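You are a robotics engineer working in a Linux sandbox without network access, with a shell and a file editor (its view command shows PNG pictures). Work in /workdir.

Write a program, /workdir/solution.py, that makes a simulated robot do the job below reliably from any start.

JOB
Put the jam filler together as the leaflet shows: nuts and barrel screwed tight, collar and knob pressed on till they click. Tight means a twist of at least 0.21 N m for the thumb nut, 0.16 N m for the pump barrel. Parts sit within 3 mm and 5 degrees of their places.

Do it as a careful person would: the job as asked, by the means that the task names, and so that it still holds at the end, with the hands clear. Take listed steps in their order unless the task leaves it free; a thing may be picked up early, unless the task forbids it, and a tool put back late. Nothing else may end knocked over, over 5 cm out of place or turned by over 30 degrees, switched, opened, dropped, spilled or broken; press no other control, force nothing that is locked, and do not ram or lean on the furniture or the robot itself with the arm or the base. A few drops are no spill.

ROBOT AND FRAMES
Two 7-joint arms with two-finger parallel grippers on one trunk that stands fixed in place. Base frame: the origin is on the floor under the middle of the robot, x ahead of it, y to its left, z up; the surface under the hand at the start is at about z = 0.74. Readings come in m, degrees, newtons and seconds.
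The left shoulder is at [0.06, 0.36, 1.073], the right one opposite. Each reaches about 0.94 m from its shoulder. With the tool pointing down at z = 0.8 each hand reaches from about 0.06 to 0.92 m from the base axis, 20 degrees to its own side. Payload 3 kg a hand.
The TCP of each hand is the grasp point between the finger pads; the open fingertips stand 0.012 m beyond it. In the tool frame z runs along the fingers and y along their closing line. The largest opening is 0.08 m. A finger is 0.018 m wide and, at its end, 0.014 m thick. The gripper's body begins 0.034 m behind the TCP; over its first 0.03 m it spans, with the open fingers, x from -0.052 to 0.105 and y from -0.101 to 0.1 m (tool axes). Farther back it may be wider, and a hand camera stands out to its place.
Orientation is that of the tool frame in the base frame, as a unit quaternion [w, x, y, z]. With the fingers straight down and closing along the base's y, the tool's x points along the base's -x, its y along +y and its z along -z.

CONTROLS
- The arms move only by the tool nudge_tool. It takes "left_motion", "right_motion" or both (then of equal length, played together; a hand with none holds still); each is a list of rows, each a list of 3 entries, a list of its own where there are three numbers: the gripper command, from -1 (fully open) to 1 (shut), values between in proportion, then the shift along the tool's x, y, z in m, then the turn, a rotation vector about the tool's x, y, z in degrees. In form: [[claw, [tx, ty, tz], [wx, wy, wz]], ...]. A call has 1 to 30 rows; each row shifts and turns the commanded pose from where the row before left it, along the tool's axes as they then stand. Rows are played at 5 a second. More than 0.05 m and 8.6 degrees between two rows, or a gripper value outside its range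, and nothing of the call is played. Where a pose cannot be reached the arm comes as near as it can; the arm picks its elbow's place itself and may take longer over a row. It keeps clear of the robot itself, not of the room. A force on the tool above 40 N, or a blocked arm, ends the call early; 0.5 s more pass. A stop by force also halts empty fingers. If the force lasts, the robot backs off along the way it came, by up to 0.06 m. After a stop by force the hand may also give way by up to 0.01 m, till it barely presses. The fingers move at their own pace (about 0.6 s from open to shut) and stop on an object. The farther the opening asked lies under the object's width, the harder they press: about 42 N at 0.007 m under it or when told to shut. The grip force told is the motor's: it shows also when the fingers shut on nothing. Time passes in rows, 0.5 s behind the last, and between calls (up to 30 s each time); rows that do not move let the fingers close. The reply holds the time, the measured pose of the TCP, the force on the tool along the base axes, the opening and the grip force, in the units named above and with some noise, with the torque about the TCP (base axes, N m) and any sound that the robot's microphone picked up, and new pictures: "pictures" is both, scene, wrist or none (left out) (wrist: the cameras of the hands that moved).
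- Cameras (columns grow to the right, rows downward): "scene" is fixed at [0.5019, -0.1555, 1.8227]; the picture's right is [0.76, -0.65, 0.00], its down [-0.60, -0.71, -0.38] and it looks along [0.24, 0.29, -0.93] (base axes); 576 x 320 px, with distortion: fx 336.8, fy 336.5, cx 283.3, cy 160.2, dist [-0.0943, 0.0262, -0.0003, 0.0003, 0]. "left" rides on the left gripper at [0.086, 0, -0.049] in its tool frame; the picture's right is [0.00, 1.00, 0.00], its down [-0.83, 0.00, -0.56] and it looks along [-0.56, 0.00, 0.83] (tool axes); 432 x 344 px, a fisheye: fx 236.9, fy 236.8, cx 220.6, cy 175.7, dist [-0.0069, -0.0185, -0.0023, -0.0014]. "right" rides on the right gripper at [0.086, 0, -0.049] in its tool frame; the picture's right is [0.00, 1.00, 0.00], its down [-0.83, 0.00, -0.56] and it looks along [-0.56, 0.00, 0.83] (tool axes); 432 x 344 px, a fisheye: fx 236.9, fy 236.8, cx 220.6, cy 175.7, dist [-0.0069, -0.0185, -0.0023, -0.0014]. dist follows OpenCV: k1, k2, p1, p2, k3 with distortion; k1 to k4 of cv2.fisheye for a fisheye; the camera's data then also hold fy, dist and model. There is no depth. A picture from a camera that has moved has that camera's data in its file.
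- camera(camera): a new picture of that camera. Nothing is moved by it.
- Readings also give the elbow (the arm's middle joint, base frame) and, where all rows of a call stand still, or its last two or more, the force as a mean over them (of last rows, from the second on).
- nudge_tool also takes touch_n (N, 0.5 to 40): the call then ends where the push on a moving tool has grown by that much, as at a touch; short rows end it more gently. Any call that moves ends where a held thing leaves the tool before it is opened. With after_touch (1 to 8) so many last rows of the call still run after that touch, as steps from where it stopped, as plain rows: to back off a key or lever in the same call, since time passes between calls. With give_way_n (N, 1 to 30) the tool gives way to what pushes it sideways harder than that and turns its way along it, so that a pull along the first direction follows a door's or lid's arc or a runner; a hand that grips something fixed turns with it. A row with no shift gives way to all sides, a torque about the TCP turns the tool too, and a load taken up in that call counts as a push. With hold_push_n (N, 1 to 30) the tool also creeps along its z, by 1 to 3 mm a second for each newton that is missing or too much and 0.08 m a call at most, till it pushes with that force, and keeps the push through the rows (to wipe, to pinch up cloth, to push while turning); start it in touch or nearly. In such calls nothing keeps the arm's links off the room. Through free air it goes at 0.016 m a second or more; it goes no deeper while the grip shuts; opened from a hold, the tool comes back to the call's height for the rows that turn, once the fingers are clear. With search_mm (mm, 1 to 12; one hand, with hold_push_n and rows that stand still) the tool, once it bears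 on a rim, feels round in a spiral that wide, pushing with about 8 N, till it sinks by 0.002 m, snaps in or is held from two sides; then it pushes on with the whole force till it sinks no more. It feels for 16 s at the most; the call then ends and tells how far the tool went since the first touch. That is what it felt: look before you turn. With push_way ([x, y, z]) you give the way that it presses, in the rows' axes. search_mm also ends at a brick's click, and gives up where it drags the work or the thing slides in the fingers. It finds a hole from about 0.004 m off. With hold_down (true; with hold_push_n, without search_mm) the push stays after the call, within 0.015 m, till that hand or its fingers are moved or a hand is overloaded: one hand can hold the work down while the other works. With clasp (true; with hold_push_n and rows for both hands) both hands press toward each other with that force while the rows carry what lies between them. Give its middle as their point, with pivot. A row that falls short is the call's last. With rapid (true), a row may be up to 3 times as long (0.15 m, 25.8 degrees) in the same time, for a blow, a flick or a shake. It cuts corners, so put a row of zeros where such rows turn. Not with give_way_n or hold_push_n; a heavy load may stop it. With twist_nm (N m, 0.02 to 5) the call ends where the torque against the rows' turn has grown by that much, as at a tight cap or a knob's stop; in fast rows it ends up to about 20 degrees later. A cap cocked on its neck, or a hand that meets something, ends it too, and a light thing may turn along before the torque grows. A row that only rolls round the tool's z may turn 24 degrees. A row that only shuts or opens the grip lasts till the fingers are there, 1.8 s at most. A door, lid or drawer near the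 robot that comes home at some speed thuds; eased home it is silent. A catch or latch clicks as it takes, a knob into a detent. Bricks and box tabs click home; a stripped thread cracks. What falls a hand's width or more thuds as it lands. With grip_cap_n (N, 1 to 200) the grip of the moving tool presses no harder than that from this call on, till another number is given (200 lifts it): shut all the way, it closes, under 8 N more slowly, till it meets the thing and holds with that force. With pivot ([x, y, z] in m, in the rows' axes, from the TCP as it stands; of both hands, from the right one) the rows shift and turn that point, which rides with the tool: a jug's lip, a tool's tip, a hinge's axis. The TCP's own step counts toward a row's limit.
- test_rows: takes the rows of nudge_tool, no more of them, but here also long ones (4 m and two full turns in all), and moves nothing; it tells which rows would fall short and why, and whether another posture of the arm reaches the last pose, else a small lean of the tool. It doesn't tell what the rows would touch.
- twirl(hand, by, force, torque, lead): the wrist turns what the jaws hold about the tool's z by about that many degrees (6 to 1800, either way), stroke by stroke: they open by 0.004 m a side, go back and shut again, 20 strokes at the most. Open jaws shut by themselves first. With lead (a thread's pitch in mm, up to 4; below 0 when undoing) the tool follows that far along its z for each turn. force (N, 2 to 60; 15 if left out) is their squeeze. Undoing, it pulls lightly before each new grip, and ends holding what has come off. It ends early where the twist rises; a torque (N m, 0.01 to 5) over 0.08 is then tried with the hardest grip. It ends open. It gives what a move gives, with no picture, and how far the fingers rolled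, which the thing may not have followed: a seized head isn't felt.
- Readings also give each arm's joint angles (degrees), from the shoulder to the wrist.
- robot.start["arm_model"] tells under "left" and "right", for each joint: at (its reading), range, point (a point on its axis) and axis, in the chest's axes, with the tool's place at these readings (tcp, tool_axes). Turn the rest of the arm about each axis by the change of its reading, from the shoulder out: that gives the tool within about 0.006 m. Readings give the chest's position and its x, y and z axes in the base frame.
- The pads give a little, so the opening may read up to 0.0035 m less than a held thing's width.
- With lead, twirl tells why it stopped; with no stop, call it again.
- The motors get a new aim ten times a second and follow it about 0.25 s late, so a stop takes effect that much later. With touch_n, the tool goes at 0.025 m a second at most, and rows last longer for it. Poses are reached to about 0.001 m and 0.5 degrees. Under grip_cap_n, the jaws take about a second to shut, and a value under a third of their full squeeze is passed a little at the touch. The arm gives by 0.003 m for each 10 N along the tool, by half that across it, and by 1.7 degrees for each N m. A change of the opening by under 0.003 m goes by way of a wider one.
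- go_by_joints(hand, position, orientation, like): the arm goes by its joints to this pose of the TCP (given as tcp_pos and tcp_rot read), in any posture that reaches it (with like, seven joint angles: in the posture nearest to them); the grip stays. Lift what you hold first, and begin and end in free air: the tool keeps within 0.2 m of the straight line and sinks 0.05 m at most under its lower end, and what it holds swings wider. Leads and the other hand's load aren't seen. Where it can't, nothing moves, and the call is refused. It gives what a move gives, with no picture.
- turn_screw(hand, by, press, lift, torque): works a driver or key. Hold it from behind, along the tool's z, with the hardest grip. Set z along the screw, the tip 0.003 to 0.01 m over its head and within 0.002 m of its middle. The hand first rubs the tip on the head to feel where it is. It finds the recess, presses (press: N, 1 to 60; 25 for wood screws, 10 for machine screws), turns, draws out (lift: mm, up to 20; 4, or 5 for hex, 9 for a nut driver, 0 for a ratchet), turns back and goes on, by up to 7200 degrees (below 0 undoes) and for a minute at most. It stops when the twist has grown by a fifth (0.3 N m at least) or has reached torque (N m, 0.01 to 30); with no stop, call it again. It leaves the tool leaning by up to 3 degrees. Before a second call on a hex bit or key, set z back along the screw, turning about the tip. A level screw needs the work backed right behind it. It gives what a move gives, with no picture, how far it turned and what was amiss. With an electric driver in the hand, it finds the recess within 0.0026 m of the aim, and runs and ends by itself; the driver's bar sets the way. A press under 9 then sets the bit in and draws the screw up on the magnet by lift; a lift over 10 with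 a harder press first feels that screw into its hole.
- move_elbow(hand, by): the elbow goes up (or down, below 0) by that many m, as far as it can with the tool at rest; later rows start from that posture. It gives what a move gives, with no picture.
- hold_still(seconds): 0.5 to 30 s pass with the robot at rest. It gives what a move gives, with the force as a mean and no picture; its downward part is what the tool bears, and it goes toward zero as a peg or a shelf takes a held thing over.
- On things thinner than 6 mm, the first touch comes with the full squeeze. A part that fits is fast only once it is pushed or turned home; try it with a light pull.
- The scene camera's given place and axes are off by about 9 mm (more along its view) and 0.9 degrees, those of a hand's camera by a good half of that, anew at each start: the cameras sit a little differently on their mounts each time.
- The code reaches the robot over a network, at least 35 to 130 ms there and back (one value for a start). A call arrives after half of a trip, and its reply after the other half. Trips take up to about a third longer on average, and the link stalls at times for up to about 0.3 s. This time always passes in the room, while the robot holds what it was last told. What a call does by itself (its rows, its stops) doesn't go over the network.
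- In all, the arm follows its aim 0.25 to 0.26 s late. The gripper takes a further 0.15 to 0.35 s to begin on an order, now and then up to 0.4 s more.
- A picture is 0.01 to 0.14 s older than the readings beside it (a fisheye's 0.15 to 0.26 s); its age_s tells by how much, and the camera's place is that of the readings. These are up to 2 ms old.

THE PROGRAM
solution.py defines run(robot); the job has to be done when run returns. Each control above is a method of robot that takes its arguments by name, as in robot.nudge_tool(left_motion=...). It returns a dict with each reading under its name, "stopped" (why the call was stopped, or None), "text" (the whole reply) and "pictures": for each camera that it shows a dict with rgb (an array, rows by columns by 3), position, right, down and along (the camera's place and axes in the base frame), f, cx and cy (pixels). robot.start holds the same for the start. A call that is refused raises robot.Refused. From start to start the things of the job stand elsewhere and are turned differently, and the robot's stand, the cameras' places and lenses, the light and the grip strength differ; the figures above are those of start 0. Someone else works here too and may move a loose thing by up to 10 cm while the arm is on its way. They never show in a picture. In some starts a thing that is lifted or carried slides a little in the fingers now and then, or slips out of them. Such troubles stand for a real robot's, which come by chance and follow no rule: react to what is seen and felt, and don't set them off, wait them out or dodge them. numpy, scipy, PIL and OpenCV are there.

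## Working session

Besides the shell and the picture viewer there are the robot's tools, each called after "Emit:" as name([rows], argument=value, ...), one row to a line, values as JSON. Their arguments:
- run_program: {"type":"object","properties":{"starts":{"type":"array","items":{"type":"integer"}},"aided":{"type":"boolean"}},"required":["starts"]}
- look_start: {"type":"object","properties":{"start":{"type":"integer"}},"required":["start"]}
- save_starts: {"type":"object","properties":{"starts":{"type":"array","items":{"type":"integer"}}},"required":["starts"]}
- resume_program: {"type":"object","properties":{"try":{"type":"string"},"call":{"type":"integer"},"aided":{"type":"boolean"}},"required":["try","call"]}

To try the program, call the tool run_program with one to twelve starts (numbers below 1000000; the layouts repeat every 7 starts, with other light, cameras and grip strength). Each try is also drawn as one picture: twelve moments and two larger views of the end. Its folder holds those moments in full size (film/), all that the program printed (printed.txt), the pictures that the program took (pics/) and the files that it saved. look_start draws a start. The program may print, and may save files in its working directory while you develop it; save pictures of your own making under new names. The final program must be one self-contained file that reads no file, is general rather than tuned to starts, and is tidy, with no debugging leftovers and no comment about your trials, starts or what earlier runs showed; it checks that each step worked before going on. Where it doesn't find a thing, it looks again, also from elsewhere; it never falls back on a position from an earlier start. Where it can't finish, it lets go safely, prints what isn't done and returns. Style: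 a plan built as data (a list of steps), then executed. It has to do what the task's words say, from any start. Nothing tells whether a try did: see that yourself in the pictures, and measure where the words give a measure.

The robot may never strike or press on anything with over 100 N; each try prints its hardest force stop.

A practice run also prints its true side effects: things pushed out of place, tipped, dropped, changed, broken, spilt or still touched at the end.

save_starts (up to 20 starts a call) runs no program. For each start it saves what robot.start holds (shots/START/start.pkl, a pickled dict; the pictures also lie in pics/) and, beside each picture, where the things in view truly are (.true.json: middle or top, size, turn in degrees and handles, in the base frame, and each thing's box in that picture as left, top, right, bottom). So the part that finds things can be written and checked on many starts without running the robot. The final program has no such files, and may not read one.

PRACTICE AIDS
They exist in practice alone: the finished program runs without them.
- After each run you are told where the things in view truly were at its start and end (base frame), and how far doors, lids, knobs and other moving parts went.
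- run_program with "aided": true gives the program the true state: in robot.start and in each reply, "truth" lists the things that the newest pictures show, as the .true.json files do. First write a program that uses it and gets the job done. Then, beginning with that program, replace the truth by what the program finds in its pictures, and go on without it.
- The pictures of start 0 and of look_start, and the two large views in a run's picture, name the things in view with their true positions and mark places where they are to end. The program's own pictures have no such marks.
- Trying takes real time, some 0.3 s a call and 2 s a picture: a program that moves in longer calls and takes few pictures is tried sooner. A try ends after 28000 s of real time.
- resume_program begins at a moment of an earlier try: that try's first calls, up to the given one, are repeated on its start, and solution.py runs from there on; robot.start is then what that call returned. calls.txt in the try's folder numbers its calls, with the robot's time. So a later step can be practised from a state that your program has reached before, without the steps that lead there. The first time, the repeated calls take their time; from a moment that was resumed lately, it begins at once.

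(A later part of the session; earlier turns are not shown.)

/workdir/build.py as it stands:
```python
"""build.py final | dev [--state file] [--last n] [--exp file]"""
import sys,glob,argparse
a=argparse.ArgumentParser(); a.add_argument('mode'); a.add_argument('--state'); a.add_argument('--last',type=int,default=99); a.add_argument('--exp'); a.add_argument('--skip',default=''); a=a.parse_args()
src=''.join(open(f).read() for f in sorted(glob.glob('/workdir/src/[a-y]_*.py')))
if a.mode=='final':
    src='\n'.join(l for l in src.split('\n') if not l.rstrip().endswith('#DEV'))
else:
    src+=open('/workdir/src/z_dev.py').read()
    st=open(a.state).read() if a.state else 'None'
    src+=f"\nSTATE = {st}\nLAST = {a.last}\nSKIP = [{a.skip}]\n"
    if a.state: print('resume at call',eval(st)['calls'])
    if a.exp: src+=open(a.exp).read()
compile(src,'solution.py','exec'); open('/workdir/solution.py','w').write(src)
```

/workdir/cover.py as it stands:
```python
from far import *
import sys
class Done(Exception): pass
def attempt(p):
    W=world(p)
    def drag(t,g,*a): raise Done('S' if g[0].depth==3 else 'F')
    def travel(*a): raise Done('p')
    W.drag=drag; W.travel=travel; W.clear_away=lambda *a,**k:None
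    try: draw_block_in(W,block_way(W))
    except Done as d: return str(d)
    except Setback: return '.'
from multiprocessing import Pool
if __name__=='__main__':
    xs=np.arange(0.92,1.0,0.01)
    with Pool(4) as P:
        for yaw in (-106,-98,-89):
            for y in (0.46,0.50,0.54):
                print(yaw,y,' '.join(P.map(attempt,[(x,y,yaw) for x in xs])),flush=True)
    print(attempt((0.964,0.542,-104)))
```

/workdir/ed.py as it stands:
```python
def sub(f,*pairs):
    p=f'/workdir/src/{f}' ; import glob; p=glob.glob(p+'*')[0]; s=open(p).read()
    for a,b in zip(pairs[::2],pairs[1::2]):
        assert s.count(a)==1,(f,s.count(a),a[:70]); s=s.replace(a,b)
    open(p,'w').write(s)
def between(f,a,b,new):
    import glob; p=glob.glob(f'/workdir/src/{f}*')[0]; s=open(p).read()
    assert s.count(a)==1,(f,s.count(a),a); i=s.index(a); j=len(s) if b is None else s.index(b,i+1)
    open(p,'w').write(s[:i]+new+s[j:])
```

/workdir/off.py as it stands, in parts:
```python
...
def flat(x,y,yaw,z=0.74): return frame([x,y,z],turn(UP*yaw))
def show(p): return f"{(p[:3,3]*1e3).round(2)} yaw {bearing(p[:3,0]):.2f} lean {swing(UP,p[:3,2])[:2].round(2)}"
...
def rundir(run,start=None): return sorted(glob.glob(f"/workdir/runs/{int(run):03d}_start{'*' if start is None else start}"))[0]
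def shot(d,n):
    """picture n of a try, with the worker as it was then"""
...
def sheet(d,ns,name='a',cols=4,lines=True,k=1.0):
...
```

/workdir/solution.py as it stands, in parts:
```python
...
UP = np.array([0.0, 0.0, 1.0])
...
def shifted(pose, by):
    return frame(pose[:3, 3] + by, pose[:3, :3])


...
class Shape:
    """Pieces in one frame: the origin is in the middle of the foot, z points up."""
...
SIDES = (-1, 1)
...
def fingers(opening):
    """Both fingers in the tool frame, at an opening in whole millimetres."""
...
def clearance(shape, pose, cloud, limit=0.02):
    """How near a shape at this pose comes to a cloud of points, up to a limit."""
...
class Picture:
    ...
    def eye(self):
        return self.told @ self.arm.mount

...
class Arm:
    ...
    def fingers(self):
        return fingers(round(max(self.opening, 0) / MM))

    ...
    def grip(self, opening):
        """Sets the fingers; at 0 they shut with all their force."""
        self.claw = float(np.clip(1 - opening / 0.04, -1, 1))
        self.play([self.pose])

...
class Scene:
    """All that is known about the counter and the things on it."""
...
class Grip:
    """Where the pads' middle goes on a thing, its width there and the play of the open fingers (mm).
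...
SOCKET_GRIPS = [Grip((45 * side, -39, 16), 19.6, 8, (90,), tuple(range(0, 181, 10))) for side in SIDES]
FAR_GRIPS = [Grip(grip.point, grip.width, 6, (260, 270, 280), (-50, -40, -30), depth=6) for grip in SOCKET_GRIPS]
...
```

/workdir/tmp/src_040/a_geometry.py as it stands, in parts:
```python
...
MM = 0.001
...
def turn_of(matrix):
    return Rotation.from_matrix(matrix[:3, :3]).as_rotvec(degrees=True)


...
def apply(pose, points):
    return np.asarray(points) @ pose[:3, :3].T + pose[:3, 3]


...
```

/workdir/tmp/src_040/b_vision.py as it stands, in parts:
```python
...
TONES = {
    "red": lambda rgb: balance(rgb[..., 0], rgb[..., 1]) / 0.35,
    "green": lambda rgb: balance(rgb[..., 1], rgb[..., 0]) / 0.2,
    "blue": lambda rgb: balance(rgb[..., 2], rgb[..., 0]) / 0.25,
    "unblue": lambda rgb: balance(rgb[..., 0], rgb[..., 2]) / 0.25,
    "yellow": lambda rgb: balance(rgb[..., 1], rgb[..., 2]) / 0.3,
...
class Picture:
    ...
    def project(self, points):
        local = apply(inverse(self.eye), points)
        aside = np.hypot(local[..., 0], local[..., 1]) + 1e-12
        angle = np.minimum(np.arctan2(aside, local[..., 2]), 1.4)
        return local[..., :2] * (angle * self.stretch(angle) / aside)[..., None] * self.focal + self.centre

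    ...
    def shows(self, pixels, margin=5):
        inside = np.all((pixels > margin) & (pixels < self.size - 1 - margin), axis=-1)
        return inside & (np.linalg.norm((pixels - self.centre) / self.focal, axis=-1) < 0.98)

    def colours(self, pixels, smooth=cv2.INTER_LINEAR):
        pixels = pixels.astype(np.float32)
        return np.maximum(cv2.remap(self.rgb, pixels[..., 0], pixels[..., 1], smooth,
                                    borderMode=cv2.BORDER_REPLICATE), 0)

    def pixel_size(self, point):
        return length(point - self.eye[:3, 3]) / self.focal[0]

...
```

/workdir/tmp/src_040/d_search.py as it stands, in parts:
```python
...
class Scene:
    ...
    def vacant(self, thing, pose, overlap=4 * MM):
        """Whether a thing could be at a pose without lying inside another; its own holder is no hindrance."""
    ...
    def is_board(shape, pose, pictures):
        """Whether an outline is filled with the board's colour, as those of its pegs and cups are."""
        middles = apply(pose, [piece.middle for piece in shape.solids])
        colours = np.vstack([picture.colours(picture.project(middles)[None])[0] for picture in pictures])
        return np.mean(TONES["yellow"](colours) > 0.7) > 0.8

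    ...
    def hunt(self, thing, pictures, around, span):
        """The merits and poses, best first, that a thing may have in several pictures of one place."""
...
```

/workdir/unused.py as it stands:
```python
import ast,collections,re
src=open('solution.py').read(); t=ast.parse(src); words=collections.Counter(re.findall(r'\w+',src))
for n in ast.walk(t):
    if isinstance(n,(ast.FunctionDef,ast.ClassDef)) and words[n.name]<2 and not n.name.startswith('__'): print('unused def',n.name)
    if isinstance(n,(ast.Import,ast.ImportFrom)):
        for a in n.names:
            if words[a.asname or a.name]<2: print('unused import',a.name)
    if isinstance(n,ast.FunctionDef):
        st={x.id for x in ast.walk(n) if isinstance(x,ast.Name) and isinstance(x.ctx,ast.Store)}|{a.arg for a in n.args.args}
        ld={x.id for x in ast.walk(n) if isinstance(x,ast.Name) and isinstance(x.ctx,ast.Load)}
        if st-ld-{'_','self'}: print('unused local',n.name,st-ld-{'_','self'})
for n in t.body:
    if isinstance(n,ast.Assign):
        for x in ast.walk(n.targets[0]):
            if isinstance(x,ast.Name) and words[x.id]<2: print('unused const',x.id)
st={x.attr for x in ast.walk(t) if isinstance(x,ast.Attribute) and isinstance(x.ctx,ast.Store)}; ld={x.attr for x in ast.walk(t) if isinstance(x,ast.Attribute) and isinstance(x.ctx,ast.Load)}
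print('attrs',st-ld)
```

```bash
cd /workdir && grep -n "def suspects" -A42 src/d_search.py; python3 - <<'E'
from off import *
sheet(rundir(42,4),[27,28,29,30,31,32,33,34])
E
```

```text
250:    def suspects(self, thing, pictures, around):
251-        """The few places round a point that are worth a closer look for a thing."""
252-        places = []
253-        for merit, pose in self.hunt(thing, pictures, around, 0.17):
254-            middle = apply(pose, thing.shape.middle)
255-            if merit > 0.42 and all(length(middle - other) > 0.03 for other in places):
256-                places.append(middle)
257-        return places[:3]
258-
259-    def stock_board(self, pictures):
260-        """Takes the washed parts to be in their holders, with the board the way round that fits."""
261-        def evidence(pose):
262-            return sum(slide(self[name].shape, pose @ holder, picture, 0.005)[1]
263-                       for name, holder in RACK.items() for picture in pictures)
264-
265-        board = self["board"]
266-        board.pose = max((board.pose, spun(board.pose, 180)), key=evidence)
267-        for name, holder in RACK.items():
268-            self[name].pose = board.pose @ holder
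269-
270-    def find_front(self, pictures):
271-        """Looks before the base for the counter's edge, a change of colour all across; tells whether it shows."""
272-        base = self["base"]
273-        xs = np.arange(0.35, apply(base.pose, base.shape.corners)[:, 0].min() + 0.02, 2 * MM)
274-        ys = np.arange(COUNTER_RIGHT, COUNTER_LEFT, 0.01)
275-        points = np.stack(np.broadcast_arrays(xs[:, None], ys[None], TABLE), -1)
276-        pixels = [picture.project(points) for picture in pictures]
277-        levels = np.hstack([np.log(picture.colours(at) + 0.05) for picture, at in zip(pictures, pixels)])
278-        shown = np.hstack([picture.shows(at) for picture, at in zip(pictures, pixels)])
279-        tints, both = levels - 0.8 * levels.mean(-1, keepdims=True), shown[6:] & shown[:-6]
280-        changes = np.minimum(np.linalg.norm(tints[6:] - tints[:-6], axis=-1) / 0.075, 1) ** 2
281-        shares = (changes * both).sum(1) / (both.sum(1) + 20)
282-        row = np.convolve(shares, np.ones(7), "same").argmax()
283-        trace("edge", xs[row + 3], shares[row])  #DEV
284-        if shares[row] >= SEEN:
285-            self.front = float(xs[row + 3])
286-        return shares[row] >= SEEN
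```

View /workdir/tmp/a.png

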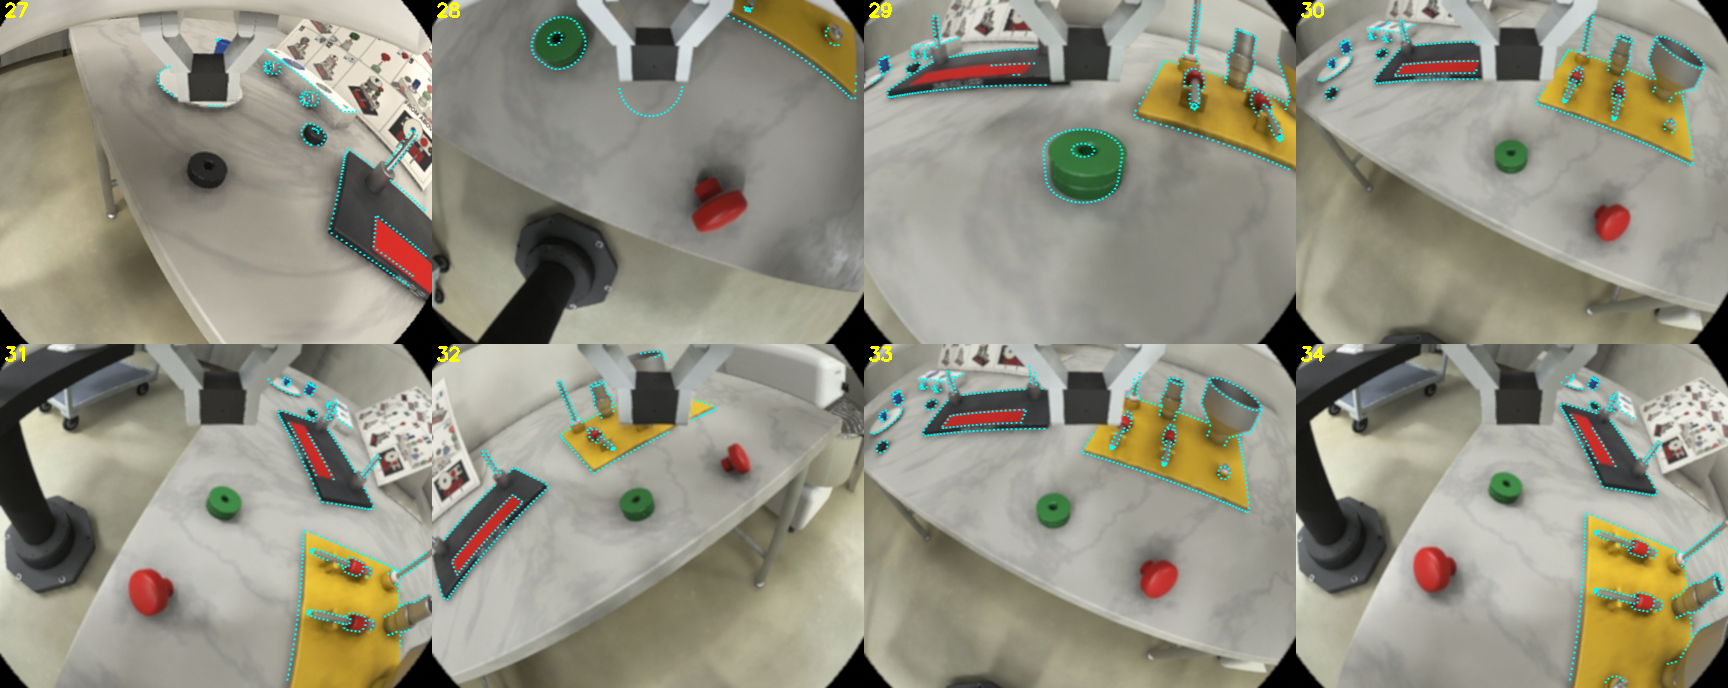

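```bash
cd /workdir && sed -n 110,249p src/d_search.py; sed -n 1,40p src/d_search.py; python3 - <<'E'
from off import *
d=rundir(42,4); P=[shot(d,n) for n in (30,31,32)]; sc=P[0].W.scene; t=sc['collar']
for m,p in sc.hunt(t,P,np.array([0.6155,-0.0634,0.74]),0.17): print(round(m,2),show(p))
print(P[0].arm.mount[:3,3],turn_of(P[0].arm.mount))
E
grep calibrated runs/042_start4/log.txt
```

```text
        for short in np.arange(0, travel + 1, 12) * MM:
            start = scan(part.shape, home @ frame(short * UP), [picture], shifts, others, 4)[0]
            trial = fit(part.shape, start, [picture], play, start, others)
            pose, quality = trial if trial[1] > quality + 0.1 else (pose, quality)
        log("sound", part, pose, quality, picture)  #DEV
        return pose, quality

    def proposals(self, thing, picture):
        """Poses at which the picture might show the thing, from the patches of its colour."""
        mark, others = MARKS[thing.kind], self.screens(thing)
        point = np.array(mark.point) * MM
        if thing.lost:
            spot = ground(apply(thing.last_pose, thing.shape.middle))
            last = rested(thing.shape, spot, bearing(thing.last_pose[:3, 0]))
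            yield slide(thing.shape, last, picture, 0.1, others, 12)[0]
        for pixels in picture.blobs(mark.tone):
            patch = picture.on_level(pixels, TABLE + point[2])
            centre, sides, angle = cv2.minAreaRect((patch[:, :2] / MM).astype(np.float32))
            ratio = np.sort(sides) / mark.sides
            centre = np.r_[np.array(centre) * MM, TABLE + point[2]]
            if ratio.min() < 0.55 or ratio[0] > 1.6 or ratio[1] > 2.4 or picture.pixel_size(centre) > 2.5 * MM:
                continue
            poses = [frame(centre, turn(UP * (angle + yaw))) @ frame(-point) for yaw in range(0, 360, mark.step)]
            span = max(0.006, 0.08 * mark.sides[1] * MM)
            if len(poses) > 4:
                poses = sorted(poses, key=lambda pose: -slide(thing.shape, pose, picture, 3 * MM, (), 12)[1])[:3]
            yield max((slide(thing.shape, pose, picture, span, others) for pose in poses), key=second)[0]

    @staticmethod
    def racked(thing, pose, board_pose):
        return thing.name in RACK and apart(pose, board_pose @ RACK[thing.name]) < 0.012

    def vacant(self, thing, pose, overlap=4 * MM):
        """Whether a thing could be at a pose without lying inside another; its own holder is no hindrance."""
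        skin, middle = apply(pose, thing.shape.skin), apply(pose, thing.shape.middle)
        near = [other for other in self.known(thing)
                if length(other.middle - middle) < other.shape.radius + thing.shape.radius
                and not (other.kind == "board" and self.racked(thing, pose, other.pose))
                and not (thing.kind == "board" and other.name in RACK)]
        return all(clearance(other.shape, other.pose, skin) > -overlap
                   and clearance(thing.shape, pose, apply(other.pose, other.shape.skin)) > -overlap for other in near)

    def find(self, thing, pictures):
        """Looks for a thing all over these pictures and tells whether it is there."""
        others = self.screens(thing)
        found = []
        for picture in pictures:
            for pose in self.proposals(thing, picture):
                pose, quality = fit(thing.shape, pose, [picture], RESTING, None, others)
                fresh = all(apart(pose, earlier) > 3 * MM for _, earlier in found)
                if fresh and quality > 0.4 and self.vacant(thing, pose):
                    pose, quality = fit(thing.shape, pose, pictures, RESTING, None, others)
                    found.append((quality, pose))
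                    log("found", thing, pose, quality, picture)  #DEV
        quality, pose = max(found, key=first, default=(0, None))
        if quality >= SEEN:
            thing.found(pose, quality)
        return quality >= SEEN

    def guesses(self, thing, picture, around, span):
        """Poses for a thing that may have tumbled, likeliest first, from a sweep round a place."""
        shape = thing.shape
        step = max(2.4 * MM, shape.radius / 15)
        half = span / np.ceil(span / (15 * step))
        cell, marks = level_shifts(half, step), np.arange(half - span, span, 2 * half)
        attitudes = []
        for tilt in RESTS[thing.kind]:
            arm = shape.radius * (1.0 if thing.kind == "block" else np.sin(np.radians(tilt)))
            attitudes += [(yaw, tilt) for yaw in np.linspace(0, 360, int(2.4 * arm / step) + 1, endpoint=False)]
        taken = self.cloud(thing)
        taken = cKDTree(taken[taken[:, 2] > TABLE + 0.013, :2])
        found = []
        for spot in ground(around) + np.array(list(product(marks, marks, [0]))):
            places = spot + cell
            shifts = cell[picture.shows(picture.project(places)) & (taken.query(places[:, :2])[0] > 2 * MM)
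                          & (np.abs(places[:, 0] - self.front - COUNTER_DEPTH / 2) < COUNTER_DEPTH / 2)]
            blur = max(2.0, 0.8 * step / picture.pixel_size(spot))
            for yaw, tilt in attitudes if len(shifts) else ():
                pose = rested(shape, spot, yaw, tilt)
                scores = likeness(shape, pose, picture, shifts, (), 4 * blur, blur)
                found.append((scores.max(), shifted(pose, shifts[scores.argmax()])))
        return [pose for _, pose in sorted(found, key=first, reverse=True)]

    @staticmethod
    def is_board(shape, pose, pictures):
        """Whether an outline is filled with the board's colour, as those of its pegs and cups are."""
        middles = apply(pose, [piece.middle for piece in shape.solids])
        colours = np.vstack([picture.colours(picture.project(middles)[None])[0] for picture in pictures])
        return np.mean(TONES["yellow"](colours) > 0.7) > 0.8

    def weigh(self, thing, pose, pictures):
        """Fits a thing freely; the merit is less where it shows little, hangs in the air or lies in the counter."""
        shape, others = thing.shape, self.screens(thing)
        middle = frame(apply(pose, shape.middle))
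        pose, quality = fit(shape, pose, pictures, TUMBLED, middle, others, (6, 4, 3, 2))
        lean = swing(pose[:3, 2], UP * np.sign(pose[2, 2]))
        if length(lean) < 14:
            level = spun(pose, 1, apply(pose, shape.middle), lean)
            level = fit(shape, level, pictures, (3, 3, 3, 0, 0, 3), middle, others, (3, 2))
            pose, quality = level if level[1] > quality - 0.04 else (pose, quality)
        shown, *whole = (sum(extent(shape, at, view, screens) for view in pictures) for at, screens in (
            (pose, others), (pose, ()), (rested(shape, ground(middle[:3, 3]), bearing(pose[:3, 0])), ())))
        gap = min(lowest(shape, pose) - TABLE, max(0.0, clearance(shape, pose, self.cloud(thing)) - MM))
        merit = quality - 0.3 * (1 - shown / max(*whole, 1)) - 0.03 * max(0.0, abs(gap) / MM - 1)
        if thing.kind == "block" and tilt_of(pose) > 45:
            merit -= 0.05
        log("weigh", thing, pose, merit, pictures[-1])  #DEV
        return merit * (self.vacant(thing, pose) and not self.is_board(shape, pose, pictures)), pose

    def hunt_ball(self, ball, pictures, around, span):
        """The ball mirrors the ground, so that its outline hardly shows; it is told by its glitter."""
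        radius = ball.shape.height / 2
        spots = ground(around) + level_shifts(span, max(MM, span / 85))
        spots = spots[np.abs(spots[:, 0] - self.front - COUNTER_DEPTH / 2) < COUNTER_DEPTH / 2]
        centres = np.vstack([spots + (level * MM + radius) * UP for level in LEVELS])
        gaps = cKDTree(self.cloud(ball)).query(centres, distance_upper_bound=0.02)[0] - radius
        centres = centres[(gaps > -3 * MM) & (np.minimum(gaps, centres[:, 2] - radius - TABLE) < 1.5 * MM)]
        merits = 2 * np.mean([picture.glitter(centres, radius) for picture in pictures], axis=0) - 0.2
        return [(merits[index], frame(centres[index] - radius * UP)) for index in np.argsort(-merits)[:600]]

    def hunt(self, thing, pictures, around, span):
        """The merits and poses, best first, that a thing may have in several pictures of one place."""
        if thing.kind == "ball":
            return self.hunt_ball(thing, pictures, around, span)
        starts = []
        for picture in pictures[:2]:
            tried = []
            for pose in self.guesses(thing, picture, around, span)[:300]:
                middle = apply(pose, thing.shape.middle)
                if len(tried) < 40 and sum(length(middle - other) < 0.02 for other in tried) < 1.2 / span:
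                    ray = picture.eye[:3, 3] - middle
                    start = scan(thing.shape, pose, pictures, np.outer(np.arange(30) * MM, ray / ray[2]))
                    if self.vacant(thing, start[0], 7 * MM):
                        tried.append(middle)
                        starts.append(start)
        starts = [pose for pose, _ in sorted(starts, key=second, reverse=True)[:24]]
        if thing.name in RACK and self["board"].known:
            starts.append(self["board"].pose @ RACK[thing.name])
        return sorted((self.weigh(thing, pose, pictures) for pose in starts), key=first, reverse=True)



# ---------------------------------------------------------------- finding things

@dataclass(frozen=True)
class Mark:
    """The coloured patch that gives a thing away: tone, middle and sides (mm), step in yaw."""
    tone: str
    point: tuple
    sides: tuple
    step: int = 360


MARKS = {
    "base": Mark("red", (0, -40, 12), (40, 150), 90),
    "board": Mark("yellow", (0, 0, 6), (190, 250), 90),
    "block": Mark("blue", (-36, 0, 32), (42, 42), 4),
    "lid": Mark("blue", (0, 0, 23), (23, 28)),
    "cage": Mark("blue", (0, 0, 18), (27, 40)),
    "collar": Mark("green", (0, 0, 9), (37, 40)),
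    "knob": Mark("red", (0, 0, 23), (37, 40)),
    "nut": Mark("dark", (0, 0, 9), (28, 30)),
    "nozzle": Mark("red", (0, 0, 28), (18, 21), 10),
}
FORWARDS = turn([90, 0, 0]) @ turn([0, 0, 90])
RACK = {
    "left nozzle": frame(np.array([-85, -4, 22]) * MM, FORWARDS),
    "right nozzle": frame(np.array([-15, -4, 22]) * MM, FORWARDS),
    "barrel": frame(np.array([-25, 55, 6]) * MM),
    "piston": frame(np.array([-90, 55, 6]) * MM),
    "hopper": frame(np.array([70, 40, 6]) * MM),
    "ball": frame(np.array([75, -57, 10]) * MM),
}
LOOSE = ("base", "board", "block", "lid", "cage", "collar", "knob", "left nut", "right nut")
RESTS = {
    "block": (0, 180, 270), "nut": (0, 42, 90, 180), "nozzle": (94,), "barrel": (0, 90, 180), "piston": (0, 94),
    "collar": (0, 90, 180), "knob": (0, 60, 180), "cage": (0, 90, 180), "ball": (0,),
    "hopper": (0, 63, 90, 180), "lid": (0,),
}
RESTING, TUMBLED = (8, 8, 0, 0, 0, 5), (8, 8, 8, 8, 8, 8)
0.22 [714.07  92.73 738.45] yaw 0.59 lean [-0. -0.]
0.0 [623.06 -57.93 740.03] yaw -2.29 lean [-0. -0.]
0.0 [623.08 -57.93 740.02] yaw -2.39 lean [ 0. -0.]
0.0 [623.08 -57.93 756.1 ] yaw -2.07 lean [-0.  0.]
0.0 [623.08 -57.96 756.06] yaw -1.33 lean [ 0.   -0.01]
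0.0 [720.47  85.53 753.6 ] yaw 1.23 lean [-0. -0.]
0.0 [720.23  88.41 756.1 ] yaw -0.16 lean [  35.   -166.33]
0.0 [720.41  84.68 753.89] yaw 0.79 lean [0. 0.]
0.0 [613.87 -57.05 750.23] yaw 84.08 lean [  9.36 104.14]
0.0 [615.74 -62.46 750.44] yaw 122.10 lean [-59.29  91.48]
0.0 [616.33 -62.8  750.59] yaw 125.21 lean [-64.37  90.3 ]
0.0 [617.05 -65.21 751.77] yaw 138.59 lean [-82.98  74.65]
0.0 [724.78  72.81 753.4 ] yaw 0.66 lean [0. 0.]
0.0 [615.19 -62.13 750.49] yaw 118.75 lean [-53.75  94.49]
0.0 [618.03 -66.21 751.83] yaw 147.04 lean [-92.21  60.34]
-0.0 [756.33  51.88 751.55] yaw -84.88 lean [  8.29 -93.34]
0.0 [621.56 -69.94 751.67] yaw 176.51 lean [-103.53    6.21]
0.0 [753.07  52.39 752.94] yaw -70.98 lean [ 29.72 -86.19]
0.0 [622.38 -69.83 751.72] yaw 179.82 lean [-104.42    1.24]
0.0 [615.95 -62.53 750.5 ] yaw 122.77 lean [-60.13  91.94]
0.0 [728.87  61.14 738.69] yaw 0.06 lean [0. 0.]
0.0 [616.39 -63.12 750.58] yaw 127.95 lean [-66.56  88.11]
0.0 [629.13 -71.54 754.2 ] yaw -140.86 lean [-73.29 -59.66]
0.0 [732.51  49.59 754.74] yaw 100.17 lean [-14.7   81.33]
[ 0.0043 -0.0032  0.006 ] [-0.1577  0.0447 -0.0603]
  37.2 calibrated left 0.942 [  0.8336   0.3698 -10.237 ] [-0.6297 -0.8642  0.5207]
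  79.1 calibrated right 0.928 [ 4.3336 -3.1883  6.0212] [-0.1577  0.0447 -0.0603]
```

```bash
cd /workdir && grep -n "^TONES" -B10 -A16 src/*.py | cut -d- -f3- | cut -c1-150; grep -n "def colours" -A8 src/b_vision.py; sed -n '/^class Picture/,/def project/p' src/b_vision.py; cat > isb.py <<'E'
from off import *
import random, collections, os
d=rundir(42,4); P=[shot(d,n) for n in (30,31,32)]; sc=P[0].W.scene; t=sc['collar']; pose=flat(.62306,-.05793,0)
print('vacant',sc.vacant(t,pose),'is_board',sc.is_board(t.shape,pose,P))
m=apply(pose,[p.middle for p in t.shape.solids]); c=np.vstack([p.colours(p.project(m)[None])[0] for p in P]); print(c,TONES['yellow'](c))
random.seed(0); S=collections.defaultdict(list)
for d in sorted(glob.glob('runs/039_*')+glob.glob('runs/042_*')+glob.glob('runs/03[01]_*')+glob.glob('runs/02[5-9]_*')):
    for n in (0,1,2,9,10,11,12,13):
        if not os.path.exists(f'{d}/p{n}.pkl') or not os.path.exists(f'{d}/p14.pkl'): continue
        try: p=shot(d,n); ref=shot(d,14).W if n==0 else ref
        except Exception as e: continue
        p.arm.mount=(ref.left if p.arm.side=='left' else ref.right).mount
        for k in ('collar','knob','board'):
            th=ref.scene[k]
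            pts=apply(th.pose,np.array([(30,-20,6),(0,10,6),(-50,-80,6),(-85,-68,15),(-90,55,10),(75,-57,6)])*MM) if k=='board' else apply(th.pose,[q.middle for q in th.shape.solids])
            px=p.project(pts)
            if p.shows(px,30).all() and p.pixel_size(th.middle)<2*MM: S[k].append(np.median(p.colours(px[None])[0],0))
for k,v in S.items():
    v=np.array(v); y=TONES['yellow'](v); print(k,len(v),'yellow>0.7:',np.mean(y>0.7).round(2),'g/r pct',np.percentile(v[:,1]/v[:,0],[2,10,50,90,98]).round(2),'green',np.percentile(TONES['green'](v),[2,10,50,90,98]).round(2),'red',np.percentile(TONES['red'](v),[2,10,50,90,98]).round(2))
E
time timeout 200 python3 isb.py
```

```text
# ---------------------------------------------------------------- pictures

def balance(more, less):
    return (more - less) / (more + less + 0.15)


def brightness(rgb):
    return np.log(rgb.mean(-1) + 0.05)


src/b_vision.py:13:TONES = {
    "red": lambda rgb: balance(rgb[..., 0], rgb[..., 1]) / 0.35,
    "green": lambda rgb: balance(rgb[..., 1], rgb[..., 0]) / 0.2,
    "blue": lambda rgb: balance(rgb[..., 2], rgb[..., 0]) / 0.25,
    "unblue": lambda rgb: balance(rgb[..., 0], rgb[..., 2]) / 0.25,
    "yellow": lambda rgb: balance(rgb[..., 1], rgb[..., 2]) / 0.3,
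    "dark": lambda rgb: -brightness(rgb) / 0.45,
    "dim": lambda rgb: -brightness(rgb) / 0.25,
}
PLAIN = {"steel": 0.35, "faint": 0.2}


def contrast(tone, inside, outside):
    """How well two colours fit the inside and the outside of an outline, from -1 to 1."""
    if tone in PLAIN:
        change = np.linalg.norm(np.log(inside + 0.05) - np.log(outside + 0.05), axis=-1) / PLAIN[tone]
    else:
96:    def colours(self, pixels, smooth=cv2.INTER_LINEAR):
97-        pixels = pixels.astype(np.float32)
98-        return np.maximum(cv2.remap(self.rgb, pixels[..., 0], pixels[..., 1], smooth,
99-                                    borderMode=cv2.BORDER_REPLICATE), 0)
100-
101-    def pixel_size(self, point):
102-        return length(point - self.eye[:3, 3]) / self.focal[0]
103-
104-    def glitter(self, centres, radius):
class Picture:
    """A fisheye picture of a hand camera, with its colours scaled so that the counter is white."""

    def __init__(self, data, arm):
        self.arm, self.tool, self.fingers, self.load = arm, arm.pose, arm.fingers, arm.load
        self.told = frame(data["position"], Rotation.from_matrix(
            np.array([data["right"], data["down"], data["along"]], float).T).as_matrix())
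        self.focal = np.array([data["f"], data["fy"]], float)
        self.centre = np.array([data["cx"], data["cy"]], float)
        self.dist = np.asarray(data["dist"], float)
        rgb = np.asarray(data["rgb"], np.float32)
        self.size = np.array(rgb.shape[1::-1])
        sample = rgb[::4, ::4].reshape(-1, 3) + 1
        sample = sample[sample.min(1) > 0.62 * sample.max(1)]
        white = np.median(sample[sample.sum(1) >= np.median(sample.sum(1))], axis=0)
        self.rgb = cv2.GaussianBlur(rgb / white.astype(np.float32), (0, 0), 0.6)

    @property
    def eye(self):
        return self.told @ self.arm.mount

    def carried(self, move):
        """The picture as if the hand, with all that it holds, had been moved."""
        other = copy.copy(self)
        other.told, other.tool = move @ self.told, move @ self.tool
        return other

    def screens(self, shape):
        """What the hand and its load put before the lens when this shape is looked for."""
        screens = [(self.fingers, self.tool), (PALM, self.tool)]
        if self.load is not None and self.load is self.arm.load and self.load.shape is not shape:
            screens.append((self.load.shape, self.tool @ self.load.offset))
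        return screens

    def stretch(self, angle):
        square = angle * angle
        k = self.dist
        return 1 + square * (k[0] + square * (k[1] + square * (k[2] + square * k[3])))

    def project(self, points):
vacant True is_board True
[[0.2971 0.5723 0.3285]
 [0.3464 0.6956 0.3973]
 [0.2957 0.5757 0.3297]] [0.7734 0.7999 0.7768]
knob 134 yellow>0.7: 0.0 g/r pct [0.27 0.28 0.33 0.36 0.4 ] green [-2.56 -2.52 -2.28 -2.05 -1.85] red [1.06 1.17 1.3  1.44 1.46]
board 142 yellow>0.7: 0.96 g/r pct [0.73 0.79 0.83 0.9  0.94] green [-0.71 -0.53 -0.43 -0.24 -0.13] red [0.07 0.14 0.24 0.3  0.4 ]
collar 183 yellow>0.7: 0.32 g/r pct [1.   1.14 1.76 2.05 2.3 ] green [0.   0.24 1.16 1.42 1.54] red [-0.88 -0.81 -0.66 -0.14 -0.  ]
real	0m4.549s
user	0m3.540s
sys	0m0.167s
```

```bash
cd /workdir && cat > fargeo.py <<'E'
from off import *
b=Scene()['block']; body=Shape(b.shape.pieces[0])
g=FAR_GRIPS[1]
for (sp,pi),h in zip(product(g.spins,g.pitches),g.holds):
    f=fingers(g.opening)
    print(sp,pi,round(min(clearance(body,np.eye(4),apply(shifted(h,z*MM*UP),f.corners)) for z in range(0,45,2))/MM,1),end=' | ')
print()
E
python3 fargeo.py; python3 - <<'E'
from ed import sub
sub('d_','''        return np.mean(TONES["yellow"](colours) > 0.7) > 0.8
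''','''        return np.mean((TONES["yellow"](colours) > 0.7) & (TONES["green"](colours) < 0.3)) > 0.8
''')
sub('f_','''FAR_GRIPS = [Grip(grip.point, grip.width, 6, (260, 270, 280), (-50, -40, -30), depth=6) for grip in SOCKET_GRIPS]
''','''FAR_GRIPS = [Grip((45 * side, -43, 16), 19.6, 6, (260, 270, 280), (-50, -40, -30), depth=6) for side in SIDES]
''')
E
python3 fargeo.py; python3 - <<'E'
from off import *
d=rundir(42,4); P=[shot(d,n) for n in (30,31,32)]; sc=P[0].W.scene
for n in ('collar','knob'):
    for m,p in sc.hunt(sc[n],P,np.array([0.6155,-0.0634,0.74]),0.17)[:3]: print(n,round(m,2),show(p))
E
python3 cover.py; python3 build.py final; awk 'length>120' solution.py; python3 unused.py; grep -n "DEV\|trace(\|open(" solution.py; python3 -m pyflakes solution.py 2>&1 | head -3; diff tmp/solution_040.py solution.py
```

```text
260 -50 -0.4 | 260 -40 -0.8 | 260 -30 -0.8 | 270 -50 4.6 | 270 -40 4.2 | 270 -30 4.2 | 280 -50 -0.4 | 280 -40 -0.8 | 280 -30 -0.8 | 
260 -50 3.6 | 260 -40 3.2 | 260 -30 3.2 | 270 -50 8.6 | 270 -40 8.2 | 270 -30 8.2 | 280 -50 3.6 | 280 -40 3.2 | 280 -30 3.2 | 
collar 0.93 [623.06 -57.93 740.03] yaw -2.29 lean [-0. -0.]
collar 0.93 [623.08 -57.93 740.02] yaw -2.39 lean [ 0. -0.]
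collar 0.61 [623.08 -57.93 756.1 ] yaw -2.07 lean [-0.  0.]
knob 0.99 [ 603.38 -170.02  747.63] yaw -29.46 lean [ 45.91 -37.73]
knob 0.99 [ 603.84 -170.33  747.56] yaw -40.87 lean [ 44.86 -39.49]
knob 0.98 [ 603.73 -170.35  747.52] yaw -36.77 lean [ 44.96 -38.98]
-106 0.46 S S S p p p p .
-106 0.5 S S S p p p p .
-106 0.54 S S p p p p p .
-98 0.46 S S S p p p . .
-98 0.5 S S S p p p . .
-98 0.54 S S p p p p . .
-89 0.46 S S S F F F F .
-89 0.5 S S F F F F . .
-89 0.54 S S F F F F . .
p
attrs set()
python3.13: No module named pyflakes
1058c1058
<         return np.mean(TONES["yellow"](colours) > 0.7) > 0.8
---
>         return np.mean((TONES["yellow"](colours) > 0.7) & (TONES["green"](colours) < 0.3)) > 0.8
1264c1264
<         while needed.max() < 1.17:
---
>         while needed.max() <= max(1.17, arm.pose[2, 3]):
1542,1545c1542,1545
<     def on_counter(self, shape, pose):
<         x, y, _ = apply(pose, shape.corners).T
<         return self.scene.front + 0.015 < x.min() and x.max() < self.scene.front + 0.39 and (
<             COUNTER_RIGHT < y.min() and y.max() < COUNTER_LEFT)
---
>     def overhang(self, shape, pose):
>         """How far a thing reaches beyond the free part of the counter."""
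>         x, y, _ = (apply(pose, shape.corners) - (self.scene.front, 0, 0)).T
>         return max(0.0, 0.015 - x.min(), x.max() - 0.39, COUNTER_RIGHT - y.min(), y.max() - COUNTER_LEFT)
1610,1611c1610,1611
<     def shove(self, thing):
<         """Draws a thing that no hand can grasp towards open space, with the shut fingertips on its top."""
---
>     def best_shove(self, thing, point):
>         """The merit, arm, tool pose and shift of the best way to draw a thing along by a point on its top."""
1613,1617c1613,1617
<         skin = apply(thing.pose, shape.skin)
<         top = skin[skin[:, 2] > skin[:, 2].max() - 2 * MM].mean(0)
<         tools = [frame(top, tool_axes(yaw, lean)) @ frame((0, 0, -0.014))
<                  for yaw, lean in product(ALL_ROUND[::2], range(-45, 46, 15))]
<         starts = [(self.ease(arm, tool, (0, 0), (cloud,)), arm, tool) for arm, tool in product(self.arms, tools)]
---
>         starts = []
>         for arm, winding, lean in product(self.arms, range(-175, 95, 25), (-50, -40, -30, -15, 0, 15, 30, 40)):
>             tips = frame(point, tool_axes(arm.facing(point) + arm.outward * winding, lean))
>             tool = tips @ frame((-8 * MM * np.sign(lean), 0, -14 * MM))
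>             starts.append((self.ease(arm, tool, (0, 0), (cloud,)), arm, tool))
1618a1619
>         overhang = max(0.0, self.overhang(shape, thing.pose) - 0.04)
1623c1624
<             if min(room) > min(room[0], 0) - MM and self.on_counter(shape, shifted(thing.pose, by)):
---
>             if min(room) > min(room[0], 0) - MM and self.overhang(shape, shifted(thing.pose, by)) <= overhang:
1626,1627c1627,1628
<                     pull = 1.5 if arm.slack(frame(top, FINGERS_DOWN)) < 0.012 else 0.2
<                     gain = (room[-1] - pull * by @ heading(arm.facing(top))) / MM
---
>                     pull = 1.5 if arm.slack(frame(point, FINGERS_DOWN)) < 0.012 else 0.2
>                     gain = (room[-1] - pull * by @ heading(arm.facing(point))) / MM
1629,1630c1630,1644
<         merit, arm, tool, by = best
<         if merit == NEVER:
---
>         return best
> 
>     def shove(self, thing):
>         """Draws a thing that no hand can grasp towards open space, with the shut fingertips on its top.
> 
>         They press on its middle or, if that is out of reach, towards its nearest edge.
>         """
>         skin = apply(thing.pose, thing.shape.skin)
>         top = skin[skin[:, 2] > skin[:, 2].max() - 2 * MM]
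>         middle, edge = top.mean(0), min(top, key=lambda point: min(length(point - arm.shoulder) for arm in self.arms))
>         for share in (0, 0.4, 0.75):
>             merit, arm, tool, by = self.best_shove(thing, middle + share * (edge - middle))
>             if merit > NEVER:
>                 break
>         else:
1760a1775
> FAR_GRIPS = [Grip((45 * side, -43, 16), 19.6, 6, (260, 270, 280), (-50, -40, -30), depth=6) for side in SIDES]
1860c1875
<                       (-30, -20, -10, 0, 10, 20, 30)) for askew in (0, 20, 40, 60)]
---
>                       tuple(range(-40, 41, 10))) for askew in (0, 20, 40, 60)]
1891c1906
<     """Draws the block within reach by one of its sockets."""
---
>     """Draws the block within reach by one of its sockets; at full stretch the hand has its camera on top."""
1893,1897c1908,1913
<     grips = sorted(SOCKET_GRIPS, key=lambda grip: length(apply(block.pose, np.multiply(grip.point, MM)) - shoulder))
<     if not worker.holds(block, block.pose, path[-1], grips, worker.scene.small()):
<         return worker.shove(block)
<     clear_for_block(worker, path)
<     worker.drag(block, grips, path, path[-1])
---
>     for grips, way in ((SOCKET_GRIPS, path), (FAR_GRIPS, path[:13])):
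>         grips = sorted(grips, key=lambda grip: length(apply(block.pose, np.multiply(grip.point, MM)) - shoulder))
>         if worker.holds(block, block.pose, way[-1], grips, worker.scene.small()):
>             clear_for_block(worker, path)
>             return worker.drag(block, grips, way, way[-1])
>     worker.shove(block)
1939c1955,1956
<     return all(worker.on_counter(block.shape, pose) and clearance(block.shape, pose, fixed) > margin for pose in poses)
---
>     return not any(worker.overhang(block.shape, pose) or clearance(block.shape, pose, fixed) <= margin
>                    for pose in poses)
2298c2315
<         if arm.load is None and apart(arm.pose, arm.rest) > 0.03:
---
>         if arm.load is None and apart(arm.pose, arm.rest) > 0.03 and arm.pose[2, 3] < arm.shoulder[2]:
```

```bash
cd /workdir && cp solution.py tmp/solution_043.py && rm -rf tmp/src_043 && cp -r src tmp/src_043 && python3 -c "import runpy; print('run' in runpy.run_path('solution.py'))"
```

```text
True
```

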